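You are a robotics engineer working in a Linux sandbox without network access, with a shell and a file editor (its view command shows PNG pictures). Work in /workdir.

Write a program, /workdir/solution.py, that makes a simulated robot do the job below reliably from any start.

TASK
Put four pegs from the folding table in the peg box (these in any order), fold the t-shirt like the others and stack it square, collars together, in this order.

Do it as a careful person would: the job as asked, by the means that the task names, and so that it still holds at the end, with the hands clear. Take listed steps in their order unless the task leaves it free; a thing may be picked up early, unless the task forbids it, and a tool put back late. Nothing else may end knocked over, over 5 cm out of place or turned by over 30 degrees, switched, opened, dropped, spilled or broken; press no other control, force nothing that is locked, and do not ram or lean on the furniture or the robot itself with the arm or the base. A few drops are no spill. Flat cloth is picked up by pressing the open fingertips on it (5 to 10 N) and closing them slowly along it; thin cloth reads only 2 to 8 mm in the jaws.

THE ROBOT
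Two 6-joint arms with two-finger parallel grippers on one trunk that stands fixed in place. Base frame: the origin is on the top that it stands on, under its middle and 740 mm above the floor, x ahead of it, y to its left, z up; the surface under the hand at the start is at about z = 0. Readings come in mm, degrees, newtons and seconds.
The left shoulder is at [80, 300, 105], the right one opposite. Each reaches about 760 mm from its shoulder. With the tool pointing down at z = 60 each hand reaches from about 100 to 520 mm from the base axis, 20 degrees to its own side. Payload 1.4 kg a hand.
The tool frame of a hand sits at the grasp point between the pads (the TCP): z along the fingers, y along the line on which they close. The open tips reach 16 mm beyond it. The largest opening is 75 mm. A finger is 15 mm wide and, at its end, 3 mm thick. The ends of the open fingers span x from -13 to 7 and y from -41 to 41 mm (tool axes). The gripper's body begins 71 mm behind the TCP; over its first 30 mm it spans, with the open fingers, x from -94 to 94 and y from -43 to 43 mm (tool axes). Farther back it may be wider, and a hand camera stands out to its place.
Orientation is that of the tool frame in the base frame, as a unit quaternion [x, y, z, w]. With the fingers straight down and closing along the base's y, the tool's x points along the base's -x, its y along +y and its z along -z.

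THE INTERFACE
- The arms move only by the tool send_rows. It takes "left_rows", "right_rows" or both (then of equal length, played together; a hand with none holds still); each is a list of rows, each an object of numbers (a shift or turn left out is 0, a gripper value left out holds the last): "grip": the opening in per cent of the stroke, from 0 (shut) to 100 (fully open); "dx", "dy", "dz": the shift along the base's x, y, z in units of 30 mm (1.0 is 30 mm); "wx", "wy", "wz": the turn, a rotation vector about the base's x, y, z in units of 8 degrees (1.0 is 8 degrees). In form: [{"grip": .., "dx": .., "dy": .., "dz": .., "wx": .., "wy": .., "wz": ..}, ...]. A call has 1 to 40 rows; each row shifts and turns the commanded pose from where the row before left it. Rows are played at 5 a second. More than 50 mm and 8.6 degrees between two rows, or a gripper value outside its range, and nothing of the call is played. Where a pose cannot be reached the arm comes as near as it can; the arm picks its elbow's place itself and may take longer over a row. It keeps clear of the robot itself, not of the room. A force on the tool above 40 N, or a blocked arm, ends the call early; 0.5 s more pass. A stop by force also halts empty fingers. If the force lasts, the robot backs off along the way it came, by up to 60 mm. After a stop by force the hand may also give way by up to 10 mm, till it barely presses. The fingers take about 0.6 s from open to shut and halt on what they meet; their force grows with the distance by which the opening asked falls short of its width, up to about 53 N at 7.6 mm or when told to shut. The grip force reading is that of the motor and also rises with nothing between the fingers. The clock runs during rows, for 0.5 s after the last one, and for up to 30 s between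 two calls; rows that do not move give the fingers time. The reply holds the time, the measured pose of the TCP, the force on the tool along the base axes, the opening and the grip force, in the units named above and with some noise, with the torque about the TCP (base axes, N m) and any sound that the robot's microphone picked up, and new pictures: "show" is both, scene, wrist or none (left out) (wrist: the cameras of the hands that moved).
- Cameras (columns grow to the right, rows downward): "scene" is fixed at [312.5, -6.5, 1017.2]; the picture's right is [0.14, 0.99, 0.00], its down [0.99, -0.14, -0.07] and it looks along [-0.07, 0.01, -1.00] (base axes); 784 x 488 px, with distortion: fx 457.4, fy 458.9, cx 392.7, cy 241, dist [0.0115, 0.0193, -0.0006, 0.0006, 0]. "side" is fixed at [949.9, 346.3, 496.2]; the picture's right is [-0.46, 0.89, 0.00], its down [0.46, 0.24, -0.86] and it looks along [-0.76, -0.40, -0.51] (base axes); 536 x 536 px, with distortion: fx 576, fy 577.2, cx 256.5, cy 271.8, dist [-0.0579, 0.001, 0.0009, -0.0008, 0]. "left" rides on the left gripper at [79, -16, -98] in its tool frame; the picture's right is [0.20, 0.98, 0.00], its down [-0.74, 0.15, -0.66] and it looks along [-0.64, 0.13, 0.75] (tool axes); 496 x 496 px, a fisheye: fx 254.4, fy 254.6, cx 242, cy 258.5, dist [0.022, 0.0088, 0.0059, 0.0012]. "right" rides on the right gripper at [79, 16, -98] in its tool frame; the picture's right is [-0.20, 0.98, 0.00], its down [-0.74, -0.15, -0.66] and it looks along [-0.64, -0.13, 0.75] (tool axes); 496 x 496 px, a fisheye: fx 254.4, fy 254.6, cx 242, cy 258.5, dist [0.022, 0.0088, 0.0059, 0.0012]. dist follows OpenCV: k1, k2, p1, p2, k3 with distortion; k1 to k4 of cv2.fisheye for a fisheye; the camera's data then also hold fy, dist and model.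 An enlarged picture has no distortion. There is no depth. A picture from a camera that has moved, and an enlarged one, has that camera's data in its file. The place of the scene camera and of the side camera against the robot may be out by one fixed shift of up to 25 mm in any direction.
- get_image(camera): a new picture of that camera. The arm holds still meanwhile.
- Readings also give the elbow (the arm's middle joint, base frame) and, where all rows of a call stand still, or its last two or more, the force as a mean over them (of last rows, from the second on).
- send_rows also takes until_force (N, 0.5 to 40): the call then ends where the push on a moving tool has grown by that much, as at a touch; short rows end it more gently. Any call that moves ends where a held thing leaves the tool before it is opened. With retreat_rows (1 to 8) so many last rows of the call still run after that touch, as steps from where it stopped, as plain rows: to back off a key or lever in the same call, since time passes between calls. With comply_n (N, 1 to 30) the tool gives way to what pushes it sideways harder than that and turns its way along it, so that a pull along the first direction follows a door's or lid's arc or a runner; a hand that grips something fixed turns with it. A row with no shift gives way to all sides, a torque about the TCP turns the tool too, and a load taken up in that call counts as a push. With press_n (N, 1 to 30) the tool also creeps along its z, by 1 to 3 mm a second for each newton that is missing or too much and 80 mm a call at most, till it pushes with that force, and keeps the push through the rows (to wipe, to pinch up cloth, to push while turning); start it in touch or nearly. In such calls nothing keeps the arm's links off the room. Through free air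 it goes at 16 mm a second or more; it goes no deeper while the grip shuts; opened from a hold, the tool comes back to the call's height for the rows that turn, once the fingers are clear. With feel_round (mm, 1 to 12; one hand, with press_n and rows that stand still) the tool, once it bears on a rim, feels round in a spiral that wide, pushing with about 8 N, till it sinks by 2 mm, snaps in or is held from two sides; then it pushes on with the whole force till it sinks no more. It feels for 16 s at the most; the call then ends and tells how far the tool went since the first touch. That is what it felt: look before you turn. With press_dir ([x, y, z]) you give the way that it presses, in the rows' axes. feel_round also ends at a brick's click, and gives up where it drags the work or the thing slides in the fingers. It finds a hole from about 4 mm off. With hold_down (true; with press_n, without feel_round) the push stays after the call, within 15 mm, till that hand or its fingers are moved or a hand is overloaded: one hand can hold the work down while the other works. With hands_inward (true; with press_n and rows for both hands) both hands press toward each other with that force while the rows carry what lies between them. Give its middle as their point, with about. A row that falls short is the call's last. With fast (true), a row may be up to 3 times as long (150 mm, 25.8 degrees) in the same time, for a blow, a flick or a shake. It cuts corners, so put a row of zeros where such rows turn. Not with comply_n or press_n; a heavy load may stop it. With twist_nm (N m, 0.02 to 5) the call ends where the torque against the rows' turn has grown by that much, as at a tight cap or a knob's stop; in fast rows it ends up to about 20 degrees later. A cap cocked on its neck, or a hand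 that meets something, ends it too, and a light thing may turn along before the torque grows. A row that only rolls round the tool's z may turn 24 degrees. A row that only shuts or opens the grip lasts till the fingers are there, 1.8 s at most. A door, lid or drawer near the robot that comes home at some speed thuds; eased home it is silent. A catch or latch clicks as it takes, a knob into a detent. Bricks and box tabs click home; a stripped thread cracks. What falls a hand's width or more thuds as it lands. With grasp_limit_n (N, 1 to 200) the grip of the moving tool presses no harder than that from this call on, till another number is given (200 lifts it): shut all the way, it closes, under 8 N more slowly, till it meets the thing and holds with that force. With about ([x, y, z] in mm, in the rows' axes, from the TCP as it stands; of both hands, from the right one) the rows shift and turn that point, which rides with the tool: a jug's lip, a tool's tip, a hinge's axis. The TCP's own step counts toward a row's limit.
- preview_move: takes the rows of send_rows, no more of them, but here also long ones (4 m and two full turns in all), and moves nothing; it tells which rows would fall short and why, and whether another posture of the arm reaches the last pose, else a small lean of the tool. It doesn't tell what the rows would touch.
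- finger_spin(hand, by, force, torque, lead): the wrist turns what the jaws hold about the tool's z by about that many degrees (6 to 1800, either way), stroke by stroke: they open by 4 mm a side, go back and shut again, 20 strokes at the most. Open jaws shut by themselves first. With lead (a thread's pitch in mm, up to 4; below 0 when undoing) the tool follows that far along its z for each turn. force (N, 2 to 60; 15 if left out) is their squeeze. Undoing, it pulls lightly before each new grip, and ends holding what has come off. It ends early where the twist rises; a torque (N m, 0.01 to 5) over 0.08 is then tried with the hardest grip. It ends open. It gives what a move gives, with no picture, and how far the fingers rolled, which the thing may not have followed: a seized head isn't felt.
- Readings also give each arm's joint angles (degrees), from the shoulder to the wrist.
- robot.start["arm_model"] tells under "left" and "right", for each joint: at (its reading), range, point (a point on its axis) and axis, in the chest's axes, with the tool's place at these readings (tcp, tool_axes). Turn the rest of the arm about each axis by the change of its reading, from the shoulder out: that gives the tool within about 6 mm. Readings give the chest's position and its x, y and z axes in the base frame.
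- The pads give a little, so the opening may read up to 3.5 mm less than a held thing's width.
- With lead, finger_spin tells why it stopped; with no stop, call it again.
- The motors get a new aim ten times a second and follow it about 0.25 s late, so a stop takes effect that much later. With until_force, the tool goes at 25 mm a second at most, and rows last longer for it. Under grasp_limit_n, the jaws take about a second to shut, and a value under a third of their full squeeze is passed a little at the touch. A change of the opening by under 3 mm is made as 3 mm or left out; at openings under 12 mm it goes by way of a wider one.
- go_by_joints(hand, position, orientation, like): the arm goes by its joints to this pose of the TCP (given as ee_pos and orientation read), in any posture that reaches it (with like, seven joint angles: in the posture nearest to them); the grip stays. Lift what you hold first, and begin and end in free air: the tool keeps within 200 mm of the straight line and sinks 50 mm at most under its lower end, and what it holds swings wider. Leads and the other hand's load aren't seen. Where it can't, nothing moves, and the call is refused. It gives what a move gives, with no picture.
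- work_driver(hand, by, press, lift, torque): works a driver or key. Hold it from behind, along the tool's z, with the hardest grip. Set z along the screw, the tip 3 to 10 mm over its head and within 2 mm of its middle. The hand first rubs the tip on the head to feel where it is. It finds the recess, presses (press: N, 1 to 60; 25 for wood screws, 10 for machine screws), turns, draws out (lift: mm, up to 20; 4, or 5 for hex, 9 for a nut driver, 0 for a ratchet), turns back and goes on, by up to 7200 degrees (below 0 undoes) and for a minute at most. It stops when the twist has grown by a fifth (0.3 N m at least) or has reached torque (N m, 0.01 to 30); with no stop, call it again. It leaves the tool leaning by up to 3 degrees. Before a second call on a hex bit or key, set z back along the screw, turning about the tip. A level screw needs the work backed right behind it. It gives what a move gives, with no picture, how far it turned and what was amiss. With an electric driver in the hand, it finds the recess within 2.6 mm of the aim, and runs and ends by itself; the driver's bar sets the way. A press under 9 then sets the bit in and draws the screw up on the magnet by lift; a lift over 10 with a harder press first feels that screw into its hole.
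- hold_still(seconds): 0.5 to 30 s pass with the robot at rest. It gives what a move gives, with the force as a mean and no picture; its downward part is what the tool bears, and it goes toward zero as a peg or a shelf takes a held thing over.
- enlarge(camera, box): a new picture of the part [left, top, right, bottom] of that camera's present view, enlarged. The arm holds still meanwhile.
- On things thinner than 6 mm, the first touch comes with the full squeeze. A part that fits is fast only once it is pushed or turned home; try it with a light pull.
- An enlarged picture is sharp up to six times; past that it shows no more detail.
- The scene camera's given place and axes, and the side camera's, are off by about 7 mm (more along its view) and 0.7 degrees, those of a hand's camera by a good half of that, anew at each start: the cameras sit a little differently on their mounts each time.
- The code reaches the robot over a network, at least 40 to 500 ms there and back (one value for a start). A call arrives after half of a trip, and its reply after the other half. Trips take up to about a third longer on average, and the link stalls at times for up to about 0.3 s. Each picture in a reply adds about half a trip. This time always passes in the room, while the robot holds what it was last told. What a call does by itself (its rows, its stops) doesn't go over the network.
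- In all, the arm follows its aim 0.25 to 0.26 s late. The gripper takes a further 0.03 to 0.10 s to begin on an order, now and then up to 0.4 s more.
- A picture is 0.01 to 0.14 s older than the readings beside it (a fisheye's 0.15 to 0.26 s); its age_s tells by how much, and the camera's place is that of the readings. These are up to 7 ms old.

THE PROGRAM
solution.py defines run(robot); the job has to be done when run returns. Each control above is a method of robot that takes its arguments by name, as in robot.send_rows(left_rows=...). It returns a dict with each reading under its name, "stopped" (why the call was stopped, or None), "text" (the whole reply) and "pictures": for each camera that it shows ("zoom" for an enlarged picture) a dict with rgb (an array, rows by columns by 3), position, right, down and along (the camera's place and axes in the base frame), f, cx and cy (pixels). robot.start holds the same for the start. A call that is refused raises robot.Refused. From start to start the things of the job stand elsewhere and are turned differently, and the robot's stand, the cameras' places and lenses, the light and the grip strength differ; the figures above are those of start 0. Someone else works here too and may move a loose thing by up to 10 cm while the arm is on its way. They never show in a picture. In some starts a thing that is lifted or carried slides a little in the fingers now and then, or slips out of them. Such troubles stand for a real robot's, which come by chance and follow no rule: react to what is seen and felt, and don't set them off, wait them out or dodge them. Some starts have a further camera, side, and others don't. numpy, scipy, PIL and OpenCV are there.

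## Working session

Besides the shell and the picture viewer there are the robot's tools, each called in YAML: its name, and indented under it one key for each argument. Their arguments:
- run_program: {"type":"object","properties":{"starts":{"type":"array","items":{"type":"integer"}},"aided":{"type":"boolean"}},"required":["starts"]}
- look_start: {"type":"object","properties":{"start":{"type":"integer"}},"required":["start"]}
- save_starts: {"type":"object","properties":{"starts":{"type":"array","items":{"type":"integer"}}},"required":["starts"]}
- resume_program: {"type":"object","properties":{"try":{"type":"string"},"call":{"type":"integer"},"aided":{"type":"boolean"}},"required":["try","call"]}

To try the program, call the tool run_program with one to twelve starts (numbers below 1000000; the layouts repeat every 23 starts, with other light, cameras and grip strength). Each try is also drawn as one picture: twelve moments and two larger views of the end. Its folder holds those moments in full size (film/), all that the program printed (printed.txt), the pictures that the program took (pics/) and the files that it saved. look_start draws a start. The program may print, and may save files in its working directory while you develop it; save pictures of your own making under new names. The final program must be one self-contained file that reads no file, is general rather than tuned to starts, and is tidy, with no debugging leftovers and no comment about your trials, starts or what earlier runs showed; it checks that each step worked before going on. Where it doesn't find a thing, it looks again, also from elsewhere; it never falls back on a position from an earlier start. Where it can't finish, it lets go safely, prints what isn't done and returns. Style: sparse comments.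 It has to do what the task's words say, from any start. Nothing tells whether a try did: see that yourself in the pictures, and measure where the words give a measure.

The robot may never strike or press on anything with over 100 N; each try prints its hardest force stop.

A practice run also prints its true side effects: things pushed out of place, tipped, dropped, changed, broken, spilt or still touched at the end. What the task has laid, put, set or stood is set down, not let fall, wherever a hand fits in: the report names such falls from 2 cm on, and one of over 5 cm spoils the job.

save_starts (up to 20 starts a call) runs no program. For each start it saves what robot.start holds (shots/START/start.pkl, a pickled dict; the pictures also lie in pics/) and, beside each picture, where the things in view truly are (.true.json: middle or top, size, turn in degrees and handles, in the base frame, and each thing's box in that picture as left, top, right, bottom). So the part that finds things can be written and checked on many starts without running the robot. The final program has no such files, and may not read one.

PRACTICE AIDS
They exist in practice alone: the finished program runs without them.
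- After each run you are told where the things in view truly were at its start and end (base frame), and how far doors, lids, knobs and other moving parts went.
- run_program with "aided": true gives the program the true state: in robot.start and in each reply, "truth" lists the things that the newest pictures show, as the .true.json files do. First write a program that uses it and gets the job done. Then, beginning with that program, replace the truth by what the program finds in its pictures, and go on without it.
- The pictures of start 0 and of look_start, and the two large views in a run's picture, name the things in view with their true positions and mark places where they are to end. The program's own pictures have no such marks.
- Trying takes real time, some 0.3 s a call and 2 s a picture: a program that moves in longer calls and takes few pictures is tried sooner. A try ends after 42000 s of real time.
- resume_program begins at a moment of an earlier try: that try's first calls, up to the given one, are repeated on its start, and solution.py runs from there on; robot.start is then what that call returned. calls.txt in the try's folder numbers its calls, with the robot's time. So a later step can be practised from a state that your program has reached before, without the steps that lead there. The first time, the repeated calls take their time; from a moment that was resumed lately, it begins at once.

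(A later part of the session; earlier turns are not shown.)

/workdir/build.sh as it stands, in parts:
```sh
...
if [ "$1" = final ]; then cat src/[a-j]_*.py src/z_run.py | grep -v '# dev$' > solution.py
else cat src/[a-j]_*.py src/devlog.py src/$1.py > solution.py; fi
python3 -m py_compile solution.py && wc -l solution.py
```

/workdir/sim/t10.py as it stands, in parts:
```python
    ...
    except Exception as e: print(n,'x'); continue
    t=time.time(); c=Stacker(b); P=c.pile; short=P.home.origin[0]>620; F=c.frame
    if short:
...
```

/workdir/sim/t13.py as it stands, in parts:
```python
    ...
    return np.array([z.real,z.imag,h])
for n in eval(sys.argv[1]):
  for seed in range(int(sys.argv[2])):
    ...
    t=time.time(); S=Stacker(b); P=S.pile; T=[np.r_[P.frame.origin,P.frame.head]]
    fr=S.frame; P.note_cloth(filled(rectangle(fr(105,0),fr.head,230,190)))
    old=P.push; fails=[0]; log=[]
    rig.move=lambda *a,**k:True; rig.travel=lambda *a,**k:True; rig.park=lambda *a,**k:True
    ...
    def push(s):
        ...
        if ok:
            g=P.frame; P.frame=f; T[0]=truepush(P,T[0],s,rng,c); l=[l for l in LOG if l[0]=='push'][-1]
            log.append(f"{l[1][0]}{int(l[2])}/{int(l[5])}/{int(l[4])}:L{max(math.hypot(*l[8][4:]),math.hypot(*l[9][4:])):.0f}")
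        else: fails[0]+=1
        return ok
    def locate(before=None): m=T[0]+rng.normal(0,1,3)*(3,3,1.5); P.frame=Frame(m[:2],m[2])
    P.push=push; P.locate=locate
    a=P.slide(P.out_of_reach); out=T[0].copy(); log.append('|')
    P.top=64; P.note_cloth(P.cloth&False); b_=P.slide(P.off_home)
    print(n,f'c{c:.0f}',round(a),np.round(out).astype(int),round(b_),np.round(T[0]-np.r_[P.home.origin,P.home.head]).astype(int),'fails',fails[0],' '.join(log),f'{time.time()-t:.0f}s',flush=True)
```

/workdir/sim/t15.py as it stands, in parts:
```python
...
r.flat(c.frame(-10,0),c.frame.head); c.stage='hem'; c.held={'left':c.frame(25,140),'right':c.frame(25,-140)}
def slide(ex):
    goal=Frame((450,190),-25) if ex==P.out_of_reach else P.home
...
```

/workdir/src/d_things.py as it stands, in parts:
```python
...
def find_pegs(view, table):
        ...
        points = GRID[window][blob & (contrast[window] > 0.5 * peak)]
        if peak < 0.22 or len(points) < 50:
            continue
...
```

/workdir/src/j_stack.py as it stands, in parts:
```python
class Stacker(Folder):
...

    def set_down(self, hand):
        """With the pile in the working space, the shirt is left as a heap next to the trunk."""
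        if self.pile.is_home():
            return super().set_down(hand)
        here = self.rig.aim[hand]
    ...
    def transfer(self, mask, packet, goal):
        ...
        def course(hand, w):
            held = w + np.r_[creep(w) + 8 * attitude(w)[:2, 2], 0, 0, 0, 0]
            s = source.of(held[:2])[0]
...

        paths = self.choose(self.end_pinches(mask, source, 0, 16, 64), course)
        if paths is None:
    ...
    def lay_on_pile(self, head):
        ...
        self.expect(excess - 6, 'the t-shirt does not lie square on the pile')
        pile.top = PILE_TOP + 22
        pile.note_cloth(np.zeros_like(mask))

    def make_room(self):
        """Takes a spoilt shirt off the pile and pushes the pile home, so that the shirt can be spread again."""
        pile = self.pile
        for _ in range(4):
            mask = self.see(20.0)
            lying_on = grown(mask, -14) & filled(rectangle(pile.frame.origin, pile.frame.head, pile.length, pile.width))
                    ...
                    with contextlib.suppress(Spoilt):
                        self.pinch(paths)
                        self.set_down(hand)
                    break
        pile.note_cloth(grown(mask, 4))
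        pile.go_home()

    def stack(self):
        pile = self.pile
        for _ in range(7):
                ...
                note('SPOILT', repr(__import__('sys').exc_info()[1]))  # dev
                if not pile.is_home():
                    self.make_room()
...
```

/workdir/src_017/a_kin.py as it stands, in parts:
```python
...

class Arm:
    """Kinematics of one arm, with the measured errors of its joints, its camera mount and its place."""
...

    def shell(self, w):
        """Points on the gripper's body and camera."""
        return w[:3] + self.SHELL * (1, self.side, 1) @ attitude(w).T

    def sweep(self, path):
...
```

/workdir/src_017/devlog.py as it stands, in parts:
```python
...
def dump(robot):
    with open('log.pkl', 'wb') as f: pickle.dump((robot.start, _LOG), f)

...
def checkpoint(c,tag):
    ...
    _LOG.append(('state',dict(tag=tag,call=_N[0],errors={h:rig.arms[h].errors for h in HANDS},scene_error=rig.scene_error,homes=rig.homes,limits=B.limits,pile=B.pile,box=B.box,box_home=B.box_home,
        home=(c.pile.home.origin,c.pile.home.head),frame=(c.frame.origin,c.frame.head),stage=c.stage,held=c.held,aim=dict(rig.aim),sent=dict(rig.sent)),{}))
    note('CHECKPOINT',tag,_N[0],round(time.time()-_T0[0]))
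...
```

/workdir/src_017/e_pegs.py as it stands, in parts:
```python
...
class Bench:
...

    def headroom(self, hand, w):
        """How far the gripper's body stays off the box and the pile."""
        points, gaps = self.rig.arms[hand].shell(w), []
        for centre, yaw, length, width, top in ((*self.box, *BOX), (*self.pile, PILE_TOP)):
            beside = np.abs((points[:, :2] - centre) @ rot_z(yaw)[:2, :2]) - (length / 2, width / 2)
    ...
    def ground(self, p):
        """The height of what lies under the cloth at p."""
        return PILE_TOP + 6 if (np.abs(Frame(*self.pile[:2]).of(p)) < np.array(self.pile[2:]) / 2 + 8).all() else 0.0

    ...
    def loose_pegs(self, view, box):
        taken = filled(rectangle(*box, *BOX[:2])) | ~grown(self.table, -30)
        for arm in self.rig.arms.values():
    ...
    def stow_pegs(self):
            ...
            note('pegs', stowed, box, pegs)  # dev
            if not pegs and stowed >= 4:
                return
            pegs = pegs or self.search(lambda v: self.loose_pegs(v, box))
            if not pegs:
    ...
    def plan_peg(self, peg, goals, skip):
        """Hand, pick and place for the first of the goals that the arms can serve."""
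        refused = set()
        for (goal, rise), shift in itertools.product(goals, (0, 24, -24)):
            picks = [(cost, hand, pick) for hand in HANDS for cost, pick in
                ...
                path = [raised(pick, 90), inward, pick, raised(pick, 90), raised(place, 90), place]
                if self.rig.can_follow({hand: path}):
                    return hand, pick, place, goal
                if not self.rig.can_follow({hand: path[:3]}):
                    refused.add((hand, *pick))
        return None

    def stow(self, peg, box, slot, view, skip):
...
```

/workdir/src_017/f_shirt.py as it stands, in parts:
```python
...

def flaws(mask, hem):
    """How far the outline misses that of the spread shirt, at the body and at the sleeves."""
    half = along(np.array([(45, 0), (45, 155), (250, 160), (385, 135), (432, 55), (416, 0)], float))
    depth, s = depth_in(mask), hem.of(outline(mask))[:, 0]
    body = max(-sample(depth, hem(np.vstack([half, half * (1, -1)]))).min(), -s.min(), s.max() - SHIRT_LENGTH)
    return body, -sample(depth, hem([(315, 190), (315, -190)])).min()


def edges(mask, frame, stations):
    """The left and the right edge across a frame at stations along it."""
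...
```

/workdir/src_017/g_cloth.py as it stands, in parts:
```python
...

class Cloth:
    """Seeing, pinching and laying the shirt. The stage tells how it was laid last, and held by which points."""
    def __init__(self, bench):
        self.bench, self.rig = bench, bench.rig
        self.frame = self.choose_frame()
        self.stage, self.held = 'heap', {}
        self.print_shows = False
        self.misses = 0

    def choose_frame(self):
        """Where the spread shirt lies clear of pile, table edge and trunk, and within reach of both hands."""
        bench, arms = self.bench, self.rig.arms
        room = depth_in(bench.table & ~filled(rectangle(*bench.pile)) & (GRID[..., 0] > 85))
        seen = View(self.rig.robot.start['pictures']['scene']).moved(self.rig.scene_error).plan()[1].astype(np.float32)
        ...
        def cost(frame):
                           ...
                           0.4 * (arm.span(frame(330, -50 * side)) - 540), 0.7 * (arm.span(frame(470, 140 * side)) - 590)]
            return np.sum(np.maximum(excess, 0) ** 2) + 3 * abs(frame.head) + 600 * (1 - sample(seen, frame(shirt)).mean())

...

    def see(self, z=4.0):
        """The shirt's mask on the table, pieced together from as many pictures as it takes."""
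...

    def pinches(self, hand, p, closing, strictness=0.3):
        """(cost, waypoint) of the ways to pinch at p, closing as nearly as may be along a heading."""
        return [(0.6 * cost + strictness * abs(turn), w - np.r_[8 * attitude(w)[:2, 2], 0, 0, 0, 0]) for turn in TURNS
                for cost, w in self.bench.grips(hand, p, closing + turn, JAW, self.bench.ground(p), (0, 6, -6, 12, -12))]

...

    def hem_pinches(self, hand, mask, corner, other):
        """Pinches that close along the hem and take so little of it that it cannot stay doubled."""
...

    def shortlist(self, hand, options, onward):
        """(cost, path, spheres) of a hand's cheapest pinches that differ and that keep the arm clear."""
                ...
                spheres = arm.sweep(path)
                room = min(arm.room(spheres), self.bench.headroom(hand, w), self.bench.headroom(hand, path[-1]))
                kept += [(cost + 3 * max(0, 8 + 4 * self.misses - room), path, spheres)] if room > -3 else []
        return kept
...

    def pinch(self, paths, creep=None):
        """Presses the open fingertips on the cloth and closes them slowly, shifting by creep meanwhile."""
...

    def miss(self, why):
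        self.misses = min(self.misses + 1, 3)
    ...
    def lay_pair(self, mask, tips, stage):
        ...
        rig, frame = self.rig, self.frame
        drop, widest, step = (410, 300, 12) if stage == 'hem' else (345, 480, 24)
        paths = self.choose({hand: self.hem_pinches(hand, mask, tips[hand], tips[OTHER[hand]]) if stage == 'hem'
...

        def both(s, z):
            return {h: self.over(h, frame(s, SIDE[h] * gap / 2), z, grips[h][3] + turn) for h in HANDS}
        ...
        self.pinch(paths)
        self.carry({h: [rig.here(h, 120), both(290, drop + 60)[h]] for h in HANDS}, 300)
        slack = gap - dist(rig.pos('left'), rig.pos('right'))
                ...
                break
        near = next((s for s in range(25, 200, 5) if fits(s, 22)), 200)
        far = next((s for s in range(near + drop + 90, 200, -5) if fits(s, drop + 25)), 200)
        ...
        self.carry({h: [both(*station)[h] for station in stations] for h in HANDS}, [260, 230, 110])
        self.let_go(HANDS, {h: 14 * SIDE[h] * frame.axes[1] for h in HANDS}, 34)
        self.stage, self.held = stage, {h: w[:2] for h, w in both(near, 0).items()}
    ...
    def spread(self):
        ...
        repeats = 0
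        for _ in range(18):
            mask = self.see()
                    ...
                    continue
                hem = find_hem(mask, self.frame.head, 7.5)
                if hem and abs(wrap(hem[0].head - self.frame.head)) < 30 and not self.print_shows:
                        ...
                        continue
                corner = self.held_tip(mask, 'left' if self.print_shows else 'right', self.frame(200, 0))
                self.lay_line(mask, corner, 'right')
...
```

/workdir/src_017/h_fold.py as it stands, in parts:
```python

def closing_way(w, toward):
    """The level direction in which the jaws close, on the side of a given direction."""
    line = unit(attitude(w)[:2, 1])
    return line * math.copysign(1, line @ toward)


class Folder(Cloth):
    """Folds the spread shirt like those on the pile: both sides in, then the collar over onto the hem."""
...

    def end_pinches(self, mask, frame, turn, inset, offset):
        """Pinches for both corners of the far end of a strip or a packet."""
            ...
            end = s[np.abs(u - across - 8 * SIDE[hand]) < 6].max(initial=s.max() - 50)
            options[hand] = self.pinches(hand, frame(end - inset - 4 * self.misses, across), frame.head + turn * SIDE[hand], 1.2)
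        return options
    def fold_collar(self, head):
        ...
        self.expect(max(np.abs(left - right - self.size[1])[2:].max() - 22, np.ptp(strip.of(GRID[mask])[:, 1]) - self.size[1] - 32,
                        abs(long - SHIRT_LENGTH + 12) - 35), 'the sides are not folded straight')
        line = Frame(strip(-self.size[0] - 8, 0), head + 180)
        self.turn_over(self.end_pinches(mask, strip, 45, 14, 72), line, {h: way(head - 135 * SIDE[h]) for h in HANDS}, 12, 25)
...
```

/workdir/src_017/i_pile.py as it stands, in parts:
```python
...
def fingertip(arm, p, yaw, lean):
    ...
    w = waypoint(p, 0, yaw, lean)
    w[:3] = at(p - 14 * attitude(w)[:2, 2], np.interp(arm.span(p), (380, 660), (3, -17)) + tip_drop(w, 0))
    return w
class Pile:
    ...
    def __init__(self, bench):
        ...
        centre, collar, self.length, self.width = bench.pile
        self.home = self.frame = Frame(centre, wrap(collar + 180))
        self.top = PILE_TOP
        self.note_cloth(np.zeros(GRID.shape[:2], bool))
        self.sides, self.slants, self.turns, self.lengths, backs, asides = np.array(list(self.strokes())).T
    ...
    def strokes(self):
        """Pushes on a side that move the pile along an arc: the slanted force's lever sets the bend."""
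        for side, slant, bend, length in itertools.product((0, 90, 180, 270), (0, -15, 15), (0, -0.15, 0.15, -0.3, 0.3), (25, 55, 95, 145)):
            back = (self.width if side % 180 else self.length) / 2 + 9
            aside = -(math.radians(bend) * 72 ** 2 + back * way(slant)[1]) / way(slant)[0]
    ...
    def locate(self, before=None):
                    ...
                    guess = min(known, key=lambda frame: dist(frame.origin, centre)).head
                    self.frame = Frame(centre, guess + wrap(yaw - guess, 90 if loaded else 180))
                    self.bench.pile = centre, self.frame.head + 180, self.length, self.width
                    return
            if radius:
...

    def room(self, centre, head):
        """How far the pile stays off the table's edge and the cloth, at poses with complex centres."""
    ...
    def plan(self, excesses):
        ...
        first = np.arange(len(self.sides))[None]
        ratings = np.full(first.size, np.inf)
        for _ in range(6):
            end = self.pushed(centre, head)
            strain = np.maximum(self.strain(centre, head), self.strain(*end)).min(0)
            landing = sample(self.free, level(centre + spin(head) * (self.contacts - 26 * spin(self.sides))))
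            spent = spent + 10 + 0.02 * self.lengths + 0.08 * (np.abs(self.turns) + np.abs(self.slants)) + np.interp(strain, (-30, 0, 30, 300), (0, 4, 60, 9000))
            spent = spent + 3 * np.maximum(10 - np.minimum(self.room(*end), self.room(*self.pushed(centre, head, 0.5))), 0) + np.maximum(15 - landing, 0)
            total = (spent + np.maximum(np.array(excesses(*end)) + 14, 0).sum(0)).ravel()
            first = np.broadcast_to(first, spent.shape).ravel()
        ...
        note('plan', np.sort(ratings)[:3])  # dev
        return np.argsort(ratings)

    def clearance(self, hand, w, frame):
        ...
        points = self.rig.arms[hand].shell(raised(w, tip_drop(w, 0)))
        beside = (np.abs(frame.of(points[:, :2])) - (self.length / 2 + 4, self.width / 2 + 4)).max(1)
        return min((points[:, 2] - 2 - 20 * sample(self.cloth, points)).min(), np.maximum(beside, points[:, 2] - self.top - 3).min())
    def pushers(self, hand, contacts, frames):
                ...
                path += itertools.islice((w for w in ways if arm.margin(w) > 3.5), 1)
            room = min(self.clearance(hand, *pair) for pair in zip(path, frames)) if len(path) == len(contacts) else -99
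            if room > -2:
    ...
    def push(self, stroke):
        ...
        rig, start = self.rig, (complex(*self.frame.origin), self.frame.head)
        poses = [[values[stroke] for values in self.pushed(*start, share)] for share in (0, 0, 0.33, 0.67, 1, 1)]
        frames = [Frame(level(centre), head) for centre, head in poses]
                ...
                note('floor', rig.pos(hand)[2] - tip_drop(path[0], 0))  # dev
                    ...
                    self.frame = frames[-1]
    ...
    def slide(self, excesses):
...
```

```bash
cd /workdir/tmp && cat > /tmp/e2.py <<'EOF'
import sys; sys.path.insert(0,'/workdir/tmp')
from edit import edit
edit('src/d_things.py',("        if peak < 0.22 or len(points) < 50:","        if peak < 0.22 or len(points) < 50 or np.median(red[window][blob]) < -0.24:"))
edit('src/e_pegs.py',
 ("np.array(self.pile[2:]) / 2 + 8).all()","np.array(self.pile[2:]) / 2 - 4).all()"),
 ("taken = filled(rectangle(*box, *BOX[:2])) | ~grown(self.table, -30)","taken = grown(filled(rectangle(*box, *BOX[:2])), 4) | ~grown(self.table, -20) | (GRID[..., 0] < 0) | filled(rectangle((0, 0), 0, 150, 150))"),
 ("""            if not pegs and stowed >= 4:
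                return
""","""            if stowed >= 4 and all(sum(dist(p[0], t) < 20 for t in tries) > 1 for p in pegs):
                return
"""),
 ("        refused = set()\n","        refused, asked = set(), 0\n"),
 ("""                if self.rig.can_follow({hand: path}):
                    return hand, pick, place, goal
""","""                if self.rig.can_follow({hand: path}):
                    return hand, pick, place, goal
                asked += 1
                if asked == 60:
                    return None
"""))
edit('src/f_shirt.py',
 (("def flaws(","def edges("),'''def flaws(mask, hem):
    """How far the outline misses that of the spread shirt: at the body, at the sleeves and at the hem."""
    half = along(np.array([(45, 0), (45, 155), (250, 160), (385, 135), (432, 55), (416, 0)], float))
    depth, (s, u) = depth_in(mask), hem.of(outline(mask)).T
    body = max(-sample(depth, hem(np.vstack([half, half * (1, -1)]))).min(), -s.min(), s.max() - SHIRT_LENGTH)
    return np.array([body, -sample(depth, hem([(315, 190), (315, -190)])).min(), np.percentile(s[np.abs(u) < 130], 30)])


'''))
edit('src/g_cloth.py',
 ("        self.frame = self.choose_frame()\n","        self.frame = self.choose_frame(bench.pile)[1]\n"),
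 ('''    def choose_frame(self):
        """Where the spread shirt lies clear of pile, table edge and trunk, and within reach of both hands."""''',
  '''    def choose_frame(self, pile):
        """(cost, frame) where the spread shirt lies clear of pile, table edge and trunk, and within reach of both hands."""'''),
 ("~filled(rectangle(*bench.pile)) & (GRID","~filled(rectangle(*pile)) & (GRID"),
 (("            return np.sum(np.maximum(excess, 0) ** 2) + 3","    def see("),'''            unseen = 1 - sample(seen, frame(shirt)).mean()
            return np.sum(np.maximum(excess, 0) ** 2) + 3 * abs(frame.head) + 0.3 * abs(frame.origin[0] - 132) + 600 * unseen

        frames = [Frame((x, y), head) for x in range(108, 190, 8) for y in range(-90, 61, 10) for head in range(-30, 31, 5)]
        best = min(frames, key=cost)
        note('frame', best.origin, best.head, cost(best))  # dev
        return cost(best), best

'''),
 ("w - np.r_[8 * attitude(w)[:2, 2], 0, 0, 0, 0]) for turn in TURNS","w - np.r_[15 * attitude(w)[:2, 2], 0, 0, 0, 0]) for turn in TURNS"),
 (("    def hem_pinches(","    def shortlist("),'''    def hem_pinches(self, hand, mask, corner, other, turn):
        """Pinches for a corner of the hem, turned from along the hem into the shirt."""
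        hem = Frame(corner, heading(other - corner))
        side = np.sign(hem.of(GRID[mask])[:, 1].mean())
        s, u = hem.of(outline(mask)).T * [[1], [side]]
        start = s[(u > 8) & (u < 30)].min(initial=10)
        edge = u[np.abs(s - start - 30) < 10].min(initial=10)
        return self.pinches(hand, hem(start + (22 if turn else 19), side * (edge + (13 if turn else 9) + 4 * self.misses)), hem.head + side * turn, 0.8)

'''),
 ("""                room = min(arm.room(spheres), self.bench.headroom(hand, w), self.bench.headroom(hand, path[-1]))
""","""                tips = w[:2] + 16 * attitude(w)[:2, 2] + np.outer((1, -1), JAW / 2 * attitude(w)[:2, 1])
                room = min(arm.room(spheres), self.bench.headroom(hand, w), self.bench.headroom(hand, path[-1]),
                           (tips - self.bench.limits[0]).min(), (self.bench.limits[1] - tips).min() - 2)
"""),
 (("    def pinch(self","    def miss("),'''    def press_and_close(self, grips, creep, effort):
        rig, jaw = self.rig, JAW + 6 * effort
        depths = {h: np.interp(rig.arms[h].span(w), (180, 400, 600), (6, 11, 17)) * (1 + 0.3 * effort) for h, w in grips.items()}
        if not rig.move({h: [raised(w, w[2] + 24), raised(w, w[2] - depths[h])] for h, w in grips.items()}, [150, 62], opening=jaw):
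            return False
        lacking = {h: np.clip(depths[h] - 1 - (rig.pos(h)[2] - rig.aim[h][2]), 0, 8) for h in grips}
        note('lacking', effort, lacking, {h: rig.pos(h) - w[:3] for h, w in grips.items()})  # dev
        rows = {h: [rig.here(h, rig.aim[h][2] - lacking[h] + wiggle, share * creep[h] if creep else (0, 0))
                    for share, wiggle in ((0, -1.2), (0.3, 0), (0.55, -1.2), (0.8, 0), (1, -1.2))] for h in grips}
        return rig.play(rows, {1: 0.77 * jaw, 2: 0.55 * jaw, 3: 12, 4: 0})

    def pinch(self, paths, creep=None):
        """Presses the open fingertips on the cloth and closes them slowly, shifting by creep meanwhile; an empty hand tries harder."""
        rig = self.rig
        note('pinch', {hand: path[1] for hand, path in paths.items()})  # dev
        rig.park([hand for hand in HANDS if hand not in paths])
        if not rig.travel({hand: path[0] for hand, path in paths.items()}, opening=JAW):
            self.miss('the arms did not get to the cloth')
        for effort in range(3):
            empty = {hand: path[1] for hand, path in paths.items() if not (effort and self.holding([hand]))}
            if not self.press_and_close(empty, creep, effort):
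                break
            if self.holding(paths):
                self.stage, self.misses = 'heap', 0
                return
        self.let_go(paths)
        self.miss('a pinch came up empty')

'''),
 (("        drop, widest, step =","        def both("),'''        drop, step = (410, 12) if stage == 'hem' else (345, 24)
        slant = self.hem_turn if stage == 'hem' and self.stage != 'hem' else 0
        paths = self.choose({hand: self.hem_pinches(hand, mask, tips[hand], tips[OTHER[hand]], slant) if stage == 'hem'
                             else self.tip_pinches(hand, mask, tips[hand]) for hand in HANDS})
        if paths is None:
            side = min(HANDS, key=lambda hand: np.abs(frame.of(tips[hand]) - (200, 0)).max())
            return self.lay_line(mask, tips[side], side)
        middle = GRID[mask].mean(0)
        self.pinch(paths, {h: (JAW / 2 - 2) * closing_way(p[1], middle - p[1][:2]) for h, p in paths.items()} if slant else None)
        grips = dict(rig.aim)
        span = grips['left'][:2] - grips['right'][:2]
        gap, turn = float(np.linalg.norm(span)) - 10, wrap(frame.head + 90 - heading(span))
        widest, sweep = 300 if stage == 'hem' else 480, 20 if slant else 0

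'''),
 ("        self.pinch(paths)\n        self.carry({h: [rig.here(h, 120), both","        self.carry({h: [rig.here(h, 120), both"),
 ("near = next((s for s in range(25, 200, 5) if fits(s, 22)), 200)","near = next((s for s in range(25, 200, 5) if fits(s, 22) and fits(s - sweep, 22)), 200)"),
 ("{h: 14 * SIDE[h] * frame.axes[1] for h in HANDS}, 34)","{h: (-sweep, 14 * SIDE[h] * (slant < 90)) @ frame.axes for h in HANDS}, 34 + sweep / 2)"),
 ("        self.misses = 0\n\n    def choose_frame","        self.misses = 0\n        self.hem_turn = 45\n\n    def choose_frame"),
 (("                hem = find_hem(mask, self.frame.head, 7.5)","                corner = self.held_tip"),'''                if not self.print_shows:
                    fit = register(mask, self.frame, body_pattern())
                    note('open', flaws(mask, fit), fit.origin, fit.head)  # dev
                    limits = np.array([18, 12, 16]) + repeats * np.array([3, 15, 12])
                    if (flaws(mask, fit) < limits).all() and dist(fit.origin, self.frame.origin) < 60 and abs(fit.head - self.frame.head) < 25:
                        return mask, fit
                    repeats += 1
                    hem = find_hem(mask, self.frame.head, 12.5)
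                    if hem and abs(wrap(hem[0].head - self.frame.head)) < 30 and repeats % 3:
                        self.lay_pair(mask, dict(zip(HANDS, hem[1:])), 'hem')
                        continue
'''),
 ("        for _ in range(18):","        for _ in range(24):"),
 ("class Cloth:",'''def closing_way(w, toward):
    """The level direction in which the jaws close, on the side of a given direction."""
    line = unit(attitude(w)[:2, 1])
    return line * math.copysign(1, line @ toward)


class Cloth:'''))
edit('src/h_fold.py',(("def closing_way","class Folder"),""),("strip(-self.size[0] - 8, 0)","strip(-self.size[0] - 19, 0)"),
 ("abs(long - SHIRT_LENGTH + 12) - 35)","abs(long - SHIRT_LENGTH + 6) - 35)"))
edit('src/i_pile.py',
 ("np.interp(arm.span(p), (380, 660), (3, -17))","np.interp(arm.span(p), (300, 480, 660), (8, 2, -15))"),
 ("        self.top = PILE_TOP\n","        self.top, self.bias = PILE_TOP, np.zeros(3)\n"),
 ("(0, -15, 15), (0, -0.15","(0, -9, 9), (0, -0.15"),
 ("(self.width if side % 180 else self.length) / 2 + 9","(self.width if side % 180 else self.length) / 2 - 1"),
 ("(self.contacts - 26 * spin(self.sides))","(self.contacts - 36 * spin(self.sides))"),
 ("""                    self.frame = Frame(centre, guess + wrap(yaw - guess, 90 if loaded else 180))
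                    self.bench.pile = centre, self.frame.head + 180, self.length, self.width
""","""                    head = guess + wrap(yaw - guess, 90 if loaded else 180) - self.bias[2]
                    self.frame = Frame(Frame(centre, head)(-self.bias[:2]), head)
                    self.bench.pile = self.frame.origin, head + 180, self.length, self.width
"""),
 ("    def room(self, centre, head):",'''    def load(self):
        """Notes how the outline has changed with the shirt on top."""
        frame, self.top = self.frame, PILE_TOP + 22
        self.note_cloth(np.zeros_like(self.cloth))
        self.locate()
        self.frame, self.bias = frame, np.r_[frame.of(self.frame.origin), self.frame.head - frame.head]

    def room(self, centre, head):'''),
 (("        poses = [[values[stroke]","        able ="),'''        shares, gaps = np.array([(0, 0, 0.33, 0.67, 1, 1), (36, 10, 0, 0, 0, 20)])
        slips = 0.012 * self.slants[stroke] * self.lengths[stroke] * shares
        frames = [Frame(level(centres[stroke]), heads[stroke]) for centres, heads in (self.pushed(*start, share) for share in shares)]
        contacts = [Frame(f(level(self.contacts[stroke] + offset * spin(self.sides[stroke]))), f.head + self.sides[stroke])
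                    for f, offset in zip(frames, 1j * slips - gaps)]
'''),
 ("room = min(self.clearance(hand, *pair) for pair in zip(path, frames))","room = min(self.clearance(hand, *pair) for pair in zip(path, frames))"),
 ("(self.length / 2 + 4, self.width / 2 + 4)","(self.length / 2 - 6, self.width / 2 - 6)"),
 (("                if rig.pos(hand)[2] < tip_drop(path[0], 0) + 12","                note('pushed'"),'''                landed = rig.pos(hand)[2] < tip_drop(path[0], 0) + 15
                if landed and (rig.move({hand: path[1:-1]}, speed=[70, 100, 100, 100], rest=1)
                               or rig.move({hand: [rig.here(hand, rig.pos(hand)[2] + 5), raised(path[-2], path[-2][2] + 7)]}, speed=70, rest=1)):
                    self.frame = frames[-1]
'''),
 (("    def off_home(","    def out_of_reach"),'''    def slide_to(self, goal):
        return self.slide(lambda centre, head: [np.abs(centre - complex(*goal.origin)) - 20, 2 * (np.abs(head - goal.head) - 11)])

    def lies_at(self, goal):
        return dist(self.frame.origin, goal.origin) < 40 and abs(self.frame.head - goal.head) < 22

    def go_home(self):
        if self.frame is not self.home:
            self.locate()
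            self.slide_to(self.home)
        if not self.lies_at(self.home):
            raise Failed('the pile is not back in its place')

'''),
 ("        self.home = self.frame = Frame(centre, wrap(collar + 180))","        self.home = self.rest = self.frame = Frame(centre, wrap(collar + 180))"))
edit('src/j_stack.py',
 ("        if self.pile.is_home():\n","        if self.pile.lies_at(self.pile.rest):\n"),
 ("    def set_down(self, hand):",'''    def clear_space(self):
        """Pushes the pile aside where it leaves too little room to spread the shirt."""
        pile = self.pile
        pile.locate()
        pile.home = pile.rest = pile.frame
        options = []
        for shift in (0, 50, 75, 100, 125):
            centre = pile.home.origin + (0, math.copysign(shift, pile.home.origin[1]))
            if shift == 0 or pile.room(np.array(complex(*centre)), np.array(pile.home.head)) > 12:
                options.append((self.choose_frame((centre, *self.bench.pile[1:]))[0] + 120 * (shift > 0) + shift, shift, centre))
        _, shift, centre = min(options)
        if shift:
            pile.rest = Frame(centre, pile.home.head)
            pile.note_cloth(grown(self.see(20.0), 4))
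            pile.slide_to(pile.rest)
            pile.rest = pile.frame
        self.frame = self.choose_frame(self.bench.pile)[1]

    def set_down(self, hand):'''),
 ("held = w + np.r_[creep(w) + 8 * attitude","held = w + np.r_[creep(w) + 15 * attitude"),
 ("""        pile.top = PILE_TOP + 22
        pile.note_cloth(np.zeros_like(mask))
""","        pile.load()\n"),
 ("pushes the pile home, so","pushes the pile away, so"),
 ("""        pile.note_cloth(grown(mask, 4))
        pile.go_home()
""","""        pile.note_cloth(grown(mask, 4))
        pile.locate()
        pile.slide_to(pile.rest)
        pile.rest = pile.frame
"""),
 ("        pile = self.pile\n        for _ in range(7):","        pile = self.pile\n        self.clear_space()\n        for _ in range(7):"),
 ("                if not pile.is_home():","                if not pile.lies_at(pile.rest):"))
edit('src/devlog.py',
 ("    with open('log.pkl', 'wb') as f: pickle.dump((robot.start, _LOG), f)",
  """    for e in _LOG:
        if e[0] in('get_image','enlarge'):
            e[2]['pictures']={k:dict(p,rgb=cv2.imencode('.jpg',np.ascontiguousarray(p['rgb']),[cv2.IMWRITE_JPEG_QUALITY,95,cv2.IMWRITE_JPEG_SAMPLING_FACTOR,cv2.IMWRITE_JPEG_SAMPLING_FACTOR_444])[1].tobytes()) for k,p in e[2]['pictures'].items()}
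    L=[(e[0],{},e[2]) if e[0]=='preview_move' else e for e in _LOG]
    with open('log.pkl', 'wb') as f: pickle.dump((robot.start, L), f)"""),
 ("home=(c.pile.home.origin,c.pile.home.head),","home=(c.pile.home.origin,c.pile.home.head),rest=(c.pile.rest.origin,c.pile.rest.head),"))
edit('tmp/common.py',("def runlog(run,s): return pickle.load(open(f'/workdir/runs/{run}_start{s}/log.pkl','rb'))",
"""class _Lazy(dict):
    def __getitem__(self,k):
        v=dict.__getitem__(self,k)
        return cv2.imdecode(np.frombuffer(v,np.uint8),1) if isinstance(v,bytes) else v
def runlog(run,s):
    st,L=pickle.load(open(f'/workdir/runs/{run}_start{s}/log.pkl','rb'))
    for e in L:
        if e[0] in('get_image','enlarge'): e[2]['pictures']={k:_Lazy(p) for k,p in e[2]['pictures'].items()}
    return st,L"""))
EOF
python3 /tmp/e2.py && cat > ../src/exp11.py <<'EOF'

_wrap(Cloth,'open_further',before=_limit(58))
_wrap(Stacker,'clear_space',lambda c,r:checkpoint(c,'heap'))
_wrap(Stacker,'transfer',lambda c,r:c.rig.peek(c.pile.frame.origin,160))
def run(robot):
    _T0[0]=time.time()
    try:
        rig=Rig(robot); B=Bench(rig); B.survey()
        try: B.stow_pegs()
        except Failed as e: note('FAILED',e); print(e)
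        B.clear_box()
        c=Stacker(B); P=c.pile; ok=True; c.patience=0
        c.hem_turn=(45,90)[int(robot.start['left_ee_pos'][2]*10)%2]; note('VARIANT',c.hem_turn)
        try: c.stack()
        except Failed as e: note('FAILED',e); print(e); ok=False
        try: P.go_home()
        except Failed as e: note('FAILED',e); print(e)
        if ok:
            B.restore_box(); record(c,'final',P.frame.origin); checkpoint(c,'final')
        B.look(); note('END',time.time()-_T0[0])
    except Exception as e:
        import traceback; note(traceback.format_exc()); print(repr(e)[:100])
    finally: dump(robot)
EOF
cd /workdir && python3 -c "import cv2; print(cv2.__version__, cv2.IMWRITE_JPEG_SAMPLING_FACTOR_444)"; ./build.sh exp11; python3 - <<'EOF'
import sys; sys.path.insert(0,'/workdir/tmp')
from edit import edit
edit('sim/t13.py',("P.slide(P.off_home)","P.slide_to(P.home)"),("P.note_cloth(filled(rectangle(fr(105,0)","P.note_cloth(filled(rectangle(fr(95,0)"),
 ("T[0]=truepush(P,T[0],s,rng,c)","T[0]=quick(P,T[0],s,rng)"),
 ("for n in eval","""def quick(P,T,s,rng):
    ce,he=(v[s] for v in P.pushed(complex(T[0],T[1]),T[2])); ce+=complex(*rng.normal(0,7,2)); return np.array([ce.real,ce.imag,he+rng.normal(0,4.4)])
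for n in eval"""),
 ("    old=P.push;","    old=P.push;"),
 ("    a=P.slide(P.out_of_reach)","    cl=P.cloth; S.see=lambda z:cl&False; P.note_cloth(cl&False); S.clear_space(); log.append(f'[{_fmt(S.frame)} {[_fmt(l[3]) for l in LOG if l[0]==\"frame\"][-1]}]'); P.note_cloth(filled(rectangle(S.frame(95,0),S.frame.head,230,190)))\n    a=P.slide(P.out_of_reach)"),
 ("P.frame=Frame(m[:2],m[2])","P.frame=Frame(m[:2],m[2]); b.pile=(m[:2],m[2]+180,P.length,P.width)"))
EOF
cd sim; (timeout 570 python3 t13.py "(0,1,2,3,4,5,6,7,8,9,10,11)" 1 > /tmp/o1.txt 2>&1 &  timeout 570 python3 t13.py "range(12,23)" 1 > /tmp/o2.txt 2>&1; wait); cut -c1-260 /tmp/o1.txt /tmp/o2.txt
```

```text
4.12.0 1118481
2103 solution.py
0 c80 -22 [428 206 -22] -15 [-1 -4  1] fails 0 [[[132, -10], 0] 0.0] l270/145/-21:L32 | l90/145/21:L22 l0/25/3:L35 24s
1 c80 -19 [442 179 -20] -10 [-1 -3 -5] fails 0 [[[132, -10], 0] 0.0] l0/145/0:L22 l270/145/0:L22 | l90/145/43:L22 l90/145/-21:L22 l270/95/-14:L29 28s
2 c85 -18 [440 178 -16] -4 [-1 19 -6] fails 0 [[[132, -10], 0] 0.0] l0/25/-3:L22 l0/25/-3:L22 l270/145/0:L30 l270/145/0:L34 | l90/145/0:L22 l90/145/0:L22 22s
3 c84 -10 [417 215 -25] -12 [4 6 0] fails 0 l90/55/0:L22 [[[132, 10], -5] 15.3] l0/95/-14:L22 l0/25/7:L22 l270/95/14:L22 | l270/145/0:L22 l90/55/8:L22 l90/145/0:L22 34s
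4 c86 -20 [484 131 -38] -14 [-9 -7 -2] fails 0 [[[132, -10], 0] 37.5] l0/55/16:L56 r180/95/14:L46 r180/95/14:L54 r180/95/0:L60 r180/95/0:L54 l270/55/8:L31 | l0/145/-43:L22 l0/95/0:L25 l90/55/-16:L32 r90/55/0:L22 42s
5 c71 -5 [413 195 -23] -14 [-1  4 -2] fails 0 [[[132, -10], 0] 0.0] l270/55/0:L22 l270/145/-43:L35 | l90/145/21:L22 l90/55/16:L22 l0/25/0:L22 30s
6 c84 -2 [465 184 -21] -4 [12 12  8] fails 0 l90/25/0:L22 l90/55/0:L22 [[[140, -10], -5] 147.5] l270/95/-14:L8 l0/55/-16:L22 | l270/95/28:L8 r90/145/0:L22 26s
7 c72 -13 [422 154 -25] -3 [12 10  2] fails 0 [[[132, -10], 0] 0.0] l270/145/0:L35 l270/95/-14:L22 l270/55/-16:L22 | l90/145/21:L22 l90/145/0:L22 26s
8 c82 -13 [500 -16  -8] -11 [-10   0  -1] fails 0 [[[124, 10], -5] 179.9] r180/55/16:L58 l0/145/21:L60 r180/145/0:L55 r180/145/21:L49 l270/145/43:L35 | r90/145/-43:L35 l0/145/-43:L55 l0/25/-3:L55 l90/55/-16:L35 44s
9 c78 -11 [426 223 -28] -7 [ -1 -11  -3] fails 0 [[[132, -10], 0] 0.0] l270/95/0:L22 l270/145/-43:L35 | l90/145/43:L22 l90/55/-8:L22 23s
10 c73 -23 [473 142 -38] -4 [13 -2  1] fails 0 [[[132, -10], 0] 87.5] l0/95/14:L58 r180/145/21:L58 r180/145/0:L52 r180/145/21:L51 l270/25/0:L30 | l0/145/0:L35 l0/95/-28:L35 l0/145/-21:L57 r180/55/-16:L33 34s
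11 c84 -11 [453 130 -37] -6 [19  1 -1] fails 0 [[[132, -10], 0] 0.0] l0/95/28:L61 r180/95/0:L51 r180/145/21:L50 r180/145/21:L47 | l0/145/-43:L22 l90/145/-43:L35 r90/55/16:L28 31s
12 c82 -28 [440 179 -27] 2 [-10 -19   4] fails 1 [[[132, -10], 0] 0.0] l270/145/0:L35 l270/95/-28:L22 | l90/145/21:L22 l90/95/14:L22 l270/25/-3:L22 l90/25/-7:L22 28s
13 c70 -5 [467 201 -30] 1 [ 4 -7 -9] fails 0 l90/55/0:L22 [[[140, -10], -5] 147.5] l0/145/-43:L22 l270/55/16:L31 | l270/55/-8:L33 l270/145/21:L22 r90/55/0:L22 l90/145/0:L22 23s
14 c88 -12 [431 186 -18] -12 [ 5 -1 -5] fails 0 [[[132, -10], 0] 0.0] l270/95/0:L22 l270/145/-21:L22 l270/55/-16:L22 | l90/145/43:L34 l90/25/0:L20 l90/95/-14:L22 20s
15 c80 -21 [429 196 -24] -7 [-4  2 -7] fails 0 [[[132, -10], 0] 0.0] l270/95/0:L22 l270/145/-43:L35 | l90/145/21:L22 l90/25/0:L22 l90/95/28:L22 21s
16 c65 -16 [419 194 -29] -14 [2 5 4] fails 0 [[[132, -10], 0] 0.0] l270/145/0:L35 l270/95/-28:L22 | l90/95/14:L22 l90/95/28:L22 l90/25/0:L22 l90/25/-7:L22 38s
17 c89 -11 [420 216 -31] -2 [ 11 -18  -2] fails 0 [[[132, -10], 0] 0.0] l270/145/-43:L22 l270/55/-8:L20 | l90/55/8:L22 l90/145/43:L22 l270/25/7:L35 l90/25/7:L22 28s
18 c62 -31 [449 165 -31] -2 [19  5 -1] fails 0 [[[132, -10], 0] 0.0] l270/55/16:L22 l270/145/-21:L22 l0/95/-28:L35 | r180/145/0:L55 l180/55/16:L17 l270/25/-7:L22 l90/145/21:L22 l90/55/0:L22 l270/25/-7:L22 40s
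19 c89 -14 [470 148 -41] 128 [146  34   0] fails 25 [[[132, -10], 0] 0.0] r180/145/-21:L57 l0/145/21:L59 r180/145/0:L52 l0/55/8:L27 r180/145/21:L54 r180/95/14:L55 | l0/145/0:L35 l0/145/-21:L47 l0/95/-14:L54 r90/25/-7:L27 r90/25/-3:L32 r90/25/-7:L40 r90/25/0:L4
20 c81 -7 [397 189 -39] -14 [-9 -2 -2] fails 0 [[[132, -10], 0] 0.0] l0/95/0:L35 l270/145/-21:L29 l270/25/0:L29 | r180/95/14:L52 l90/95/0:L22 l90/55/16:L22 34s
21 c90 -13 [469 160 -38] -1 [-19  -7   0] fails 5 l90/55/0:L31 [[[132, 10], -5] 15.3] l270/145/-43:L8 l270/55/-16:L34 | l270/55/8:L34 l90/25/3:L22 l90/145/43:L37 37s
22 c78 -13 [508 114 -41] -13 [-3  9 -3] fails 0 [[[116, 0], 0] 13.9] l0/55/-16:L54 r180/145/0:L52 l0/145/0:L42 r180/145/21:L54 r180/145/21:L53 | l0/95/0:L35 l0/145/-21:L39 33s
```

```bash
cd /workdir && python3 - <<'EOF'
import sys; sys.path.insert(0,'/workdir/tmp')
from edit import edit
edit('src/i_pile.py',
 ("        ratings = np.full(first.size, np.inf)\n","""        ratings = np.full(first.size, np.inf)

        def lack(*pose):
            return 1.5 * np.maximum(np.array(excesses(*pose)) + 14, 0).sum(0)

        idle = lack(centre, head).item()
"""),
 ("(spent + np.maximum(np.array(excesses(*end)) + 14, 0).sum(0)).ravel()","(spent + lack(*end)).ravel()"),
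 ("        return np.argsort(ratings)\n","        return [stroke for stroke in np.argsort(ratings)[:25] if ratings[stroke] < idle + 8]\n"),
 ("self.plan(excesses)[:25]","self.plan(excesses)"))
edit('sim/t13.py',(":L{max(math.hypot(*l[8][4:]),math.hypot(*l[9][4:])):.0f}\")","\"+(str(_fmt(T[0])).replace(' ','') if len(sys.argv)>3 else ''))"))
EOF
cd sim; (timeout 570 python3 t13.py "(19,8)" 5 v > /tmp/o1.txt 2>&1 &  timeout 570 python3 t13.py "(4,10,11,22,21)" 2 > /tmp/o2.txt 2>&1; wait); cut -c1-520 /tmp/o1.txt;  cut -c1-60 /tmp/o2.txt
```

```text
19 c89 -14 [470 148 -41] 3 [ 4 -9 14] fails 0 [[[132, -10], 0] 0.0] r180/145/-21[707,16,-105] l0/145/21[674,-129,-78] r180/145/0[626,-2,-91] l0/55/8[621,-45,-76] r180/145/21[531,80,-55] r180/95/14[470,148,-41] | l0/145/0[590,55,-42] l0/145/-21[697,-43,-59] l0/95/-14[724,-145,-67] 40s
19 c89 -5 [469 111 -46] -10 [9 1 2] fails 0 [[[132, -10], 0] 0.0] r180/145/-21[693,3,-101] l0/145/0[634,-142,-105] r180/145/43[591,-10,-55] r180/95/0[546,62,-62] r180/145/21[426,156,-49] l0/55/8[469,111,-46] | l0/145/0[583,35,-45] l0/55/-8[612,-13,-61] l0/145/-21[662,-160,-81] r90/55/0[729,-130,-78] 47s
19 c77 -15 [477 146 -34] -4 [-16   3  -4] fails 0 [[[132, -10], 0] 0.0] r180/145/-21[716,4,-103] l0/145/0[665,-129,-112] l0/55/16[643,-176,-96] r180/145/21[590,-24,-69] r180/145/21[507,103,-49] r180/55/8[477,146,-34] | r0/95/14[548,87,-14] l0/145/-43[661,3,-56] l0/145/-21[705,-131,-85] 37s
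19 c66 1 [495 118 -36] 8 [26 -9  3] fails 0 [[[132, -10], 0] 0.0] r180/145/-21[703,9,-106] l0/145/21[669,-129,-85] r180/145/21[598,1,-62] r180/145/21[495,118,-36] | l0/95/-14[564,42,-47] l0/145/0[667,-69,-41] r90/55/-16[712,-14,-57] l0/55/-16[730,-60,-69] l0/55/0[734,-108,-66] l0/25/-3[742,-138,-74] 37s
19 c86 1 [515 104 -47] 0 [-16  -9  -7] fails 0 [[[132, -10], 0] 0.0] r180/145/-21[693,3,-100] l0/145/21[684,-148,-80] r180/145/21[605,-22,-66] r180/145/21[515,104,-47] | l0/145/-21[569,-21,-67] l90/95/-14[651,-11,-81] l0/145/0[702,-144,-86] 29s
8 c82 -20 [501 146 -36] -3 [-15 -13  -4] fails 0 [[[124, 10], -5] 179.9] r180/55/16[725,-13,-100] l0/145/21[707,-161,-78] r180/145/0[640,-36,-80] r180/145/21[570,101,-53] r180/95/0[532,192,-52] l270/55/16[501,146,-36] | l0/145/-21[606,39,-55] l0/145/-43[636,-85,-93] r90/55/-16[680,-92,-121] r180/25/0[696,-84,-123] 41s
8 c81 2 [482 150 -46] -5 [-12  -9   4] fails 0 [[[124, 10], -5] 179.9] r180/55/16[723,-21,-109] l0/55/8[704,-80,-98] l0/95/14[697,-173,-80] r180/95/0[656,-91,-81] r180/145/21[574,35,-55] r180/95/14[532,114,-51] r180/55/8[482,150,-46] | l0/95/0[543,84,-45] l0/145/-43[612,-41,-88] l90/95/-28[699,-81,-114] 43s
8 c71 2 [473 150 -45] -15 [ 3 -7  2] fails 0 [[[124, 10], -5] 179.9] r180/95/28[716,16,-88] r180/145/0[687,156,-92] l0/145/0[653,15,-91] l0/95/14[658,-90,-78] r180/145/21[583,32,-53] r180/25/-3[568,49,-64] r180/145/21[473,150,-45] | l0/95/-28[526,59,-74] l0/145/0[572,-70,-75] r180/25/-7[554,-41,-74] l90/145/-43[690,-74,-117] l90/25/0[713,-90,-120] 47s
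8 c78 -1 [472 141 -45] -6 [-17   8   1] fails 0 [[[124, 10], -5] 179.9] r180/95/28[715,13,-92] l0/145/0[694,-125,-87] l0/55/0[685,-186,-82] r180/145/21[622,-61,-63] r180/95/0[585,33,-65] r180/145/21[472,141,-45] | l0/145/-43[528,2,-91] r90/145/-21[646,-51,-109] l90/55/-8[686,-93,-114] r180/25/-7[698,-63,-119] 38s
8 c71 -14 [502 124 -44] -4 [-15  -4   4] fails 0 [[[124, 10], -5] 179.9] r180/95/28[712,25,-86] r180/95/-14[707,121,-97] l0/145/0[663,-13,-93] l0/95/14[656,-115,-84] r180/145/21[587,9,-63] r180/145/21[502,124,-44] | l0/145/-43[559,-22,-85] l0/25/3[563,-39,-84] r90/55/-8[617,-45,-88] l90/95/-28[694,-78,-118] 26s
4 c86 -20 [484 131 -38] -14 [-9 -7 -2] fails 0 [[[132, -10],
4 c63 -23 [506 145 -39] -3 [-3 -4 -9] fails 0 [[[132, -10], 
10 c73 -13 [462 132 -42] -2 [-9 20  0] fails 0 [[[132, -10],
10 c69 -17 [461 152 -43] -9 [ -2 -10  -1] fails 0 [[[132, -1
11 c84 -11 [453 130 -37] -6 [19  1 -1] fails 0 [[[132, -10],
11 c74 -29 [451 153 -35] -16 [-2  3 -1] fails 0 [[[132, -10]
22 c78 -3 [499  81 -43] -13 [ 0  2 -3] fails 0 [[[116, 0], 0
22 c71 -20 [500  69 -19] 3 [-7 23 -2] fails 0 [[[108, 0], 0]
21 c90 -13 [469 160 -38] 0 [ -2 -18   2] fails 5 l90/55/0 [[
21 c80 -17 [492  28   2] -6 [9 2 2] fails 0 l90/95/0 l0/25/7
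```

```bash
cd /workdir && python3 - <<'EOF'
import sys; sys.path.insert(0,'/workdir/tmp')
from edit import edit
edit('src/a_kin.py',('''    def shell(self, w):
        """Points on the gripper's body and camera."""
        return w[:3] + self.SHELL * (1, self.side, 1) @ attitude(w).T
''','''    def shell(self, w):
        """Points on the gripper's body and camera."""
        return w[:3] + self.SHELL * (1, self.side, 1) @ attitude(w).T
'''),("class Arm:",'''def fingertips(w, opening):
    return w[:3] + np.array([(0, opening / 2 + 2, 16), (0, -opening / 2 - 2, 16)]) @ attitude(w).T


class Arm:'''))
edit('src/e_pegs.py',('''    def headroom(self, hand, w):
        """How far the gripper's body stays off the box and the pile."""
        points, gaps = self.rig.arms[hand].shell(w), []
''','''    def headroom(self, hand, w, opening):
        """How far the gripper stays off the box and the pile."""
        points, gaps = np.vstack([self.rig.arms[hand].shell(w), fingertips(w, opening)]), []
'''))
edit('src/g_cloth.py',
 (("                tips = w[:2] + 16","                kept +="),'''                tips, (low, high) = fingertips(w, JAW)[:, :2], self.bench.limits
                room = min(arm.room(spheres), (tips - low).min(), (high - tips).min(),
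                           self.bench.headroom(hand, w, JAW), self.bench.headroom(hand, path[-1], 26))
'''),
 ("strictness=0.3):","strictness=0.3, height=None):"),
 ("        return [(0.6 * cost + strictness","        height = self.bench.ground(p) if height is None else height\n        return [(0.6 * cost + strictness"),
 ("closing + turn, JAW, self.bench.ground(p), (0, 6","closing + turn, JAW, height, (0, 6"))
edit('src/h_fold.py',("turn, inset, offset):","turn, inset, offset, height=0.0):"),("frame.head + turn * SIDE[hand], 1.2)","frame.head + turn * SIDE[hand], 1.2, height)"))
edit('src/j_stack.py',("self.end_pinches(mask, source, 0, 16, 64)","self.end_pinches(mask, source, 0, 16, 64, base)"))
edit('sim/t15.py',("c=Stacker(b); P=c.pile","c=Stacker(b); P=c.pile; c.clear_space=lambda:None"),("def slide(ex):","def slide(ex):"))
EOF
cd sim; timeout 570 python3 t15.py 0 | cut -c1-200; cat t10.py t11.py | head -30
```

```text
from go import *
from go import _fmt
VERB[0]=0
for n in eval(sys.argv[1]):
    try: r,rig,b=setup(n,1,heap='none')
    except Exception as e: print(n,'x'); continue
    t=time.time(); c=Stacker(b); P=c.pile; short=P.home.origin[0]>620; F=c.frame
    if short:
        P.cloth=filled(rectangle(F(112,0),F.head,230,195)); goal=c.landing(640,F(225+150,0))
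    else: P.cloth=filled(rectangle(F(216,0),F.head,436,195)); goal=c.landing()
    cost=LOG[-1][2]; P.locate=lambda b=None:None; LOG.clear()
    ok=P.slide(goal,25); there=P.frame; P.top=62; P.cloth[:]=False
    if short: P.slide(Frame(P.home(0,-90),P.home.head),30)
    ok2=P.slide(P.home,25)
    print(n,_fmt([F,P.home,goal,cost,ok,there,ok2,P.frame]),[_fmt(a[:2]+a[2:4]*(a[0]=='push')) if a[0]=='push' else 'sq' for a in LOG if a[0] in('push','squeeze')],round(time.time()-t))
from go import *
from go import _fmt
VERB[0]=0
for n in eval(sys.argv[1]):
    r,rig,b=setup(n,1,heap='none')
    t=time.time(); c=Stacker(b); P=c.pile; P.snap=lambda:None; R=('right',)
    for st in [(HANDS,68,15,25),(R,76,25,50),(HANDS,76,25,25),(HANDS,62,20,15)]:
        P.style=st; P.frame=P.home; LOG.clear()
        a=P.drag(Frame((500,20),-45))
        print(n,st[1:],len(st[0]),a,[np.round(l[1]).tolist() for l in LOG if 'ranked' in str(l)],[_fmt(l[3:]) for l in LOG if l[0]=='squeeze'])
```

```bash
cd /workdir/sim; timeout 300 python3 -u t15.py 0 2>&1 | cut -c1-170 | head -60
```

```text
frame [132, -10] 0 1.5
stage hem False
open [3, -17, 33] [89, -10] 0.1
hem [3.1, [124, -12], 0.8, 304.0]
try 4.5 [2.4, 2.2]
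lay 263.9 25 525
stage hem False
open [4, 13, 34] [120, -11] 0.3
hem [5.5, [158, -4], -0.8, 300.0]
try 4.4 [2.3, 2.1]
lay 259.9 25 525
stage hem False
open [11, 16, 34] [120, -8] -0.0
try 14.8 [3.0, 11.8]
turned {'left': [-7, 0, 0], 'right': [7, 0, 0]}
left folded [[120, -8], -0.1] [1, -2, -6, -9, -9]
expect the left side is not folded straight -11.4
try 14.9 [3.0, 11.9]
turned {'right': [-7, 0, 0], 'left': [7, 0, 0]}
strip [[551, -16], -2.2] 403.4 [86, 84, 85, 85, 85] [-87, -86, -86, -86, -87]
expect the sides are not folded straight -7.6
try 50.5 [25.1, 25.4]
turned {'left': [0, 0, 0], 'right': [0, 0, 0]}
packet [[177, -2], -3.3] [240, 190] 4.1 0.9 [2, -2, 1]
expect the collar is not folded over straight -12.5
pile at [454, 347] 174.0 220.1 183.8 [[452, 347], -6.0]
pile at [451, 190] 155.0 219.9 183.4 [[450, 190], -25]
packet [[177, -2], -3.3] [240, 190] 4.1 0.9 [2, -2, 1]
try 34.2 [10.0, 24.2]
laid {'left': [0, 0, 0], 'right': [0, 0, 0]}
packet [[448, 188], -21.8] [236, 217] 6.7 0.9 [-2, -6, 8]
on pile [-2, -3] 3.2 12.1 27.9
try 74.3 [30.6, 43.7]
laid {'left': [0, 0, 0], 'right': [0, 0, 0]}
packet [[450, 190], -21.8] [245, 211] 6.5 0.9 [-4, -4, 4]
on pile [-1, 0] 3.2 6.3 22.1
try 116.1 [52.9, 63.2]
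laid {'left': [0, 0, 0], 'right': [0, 0, 0]}
packet [[453, 191], -24.5] [244, 214] 7.3 0.9 [-9, -3, 10]
on pile [2, 2] 0.5 8.7 19.0
expect the t-shirt does not lie square on the pile 2.7
SPOILT Spoilt('the t-shirt does not lie square on the pile')
try 9.9 [9.9]
pile at [451, 190] 155.0 219.9 183.4 [[451, 190], -25.0]
pile at [454, 347] 174.0 220.1 183.8 [[452, 347], -6.0]
stage heap False
lobe [310, -104] 3.0
try 2.0 [2.0]
stage rough False
try 2.3 [2.3]
stage line False
try 12.8 [2.1, 10.7]
lay 451.9 90 525
stage diagonal False
hem [17.9, [350, -172], -252.5, 306.2]
try 9.5 [2.5, 7.1]
lay 411.8 90 525
stage sleeves False
hem [3.2, [539, -3], -180.4, 306.0]
try 24.9 [14.3, 10.6]
```

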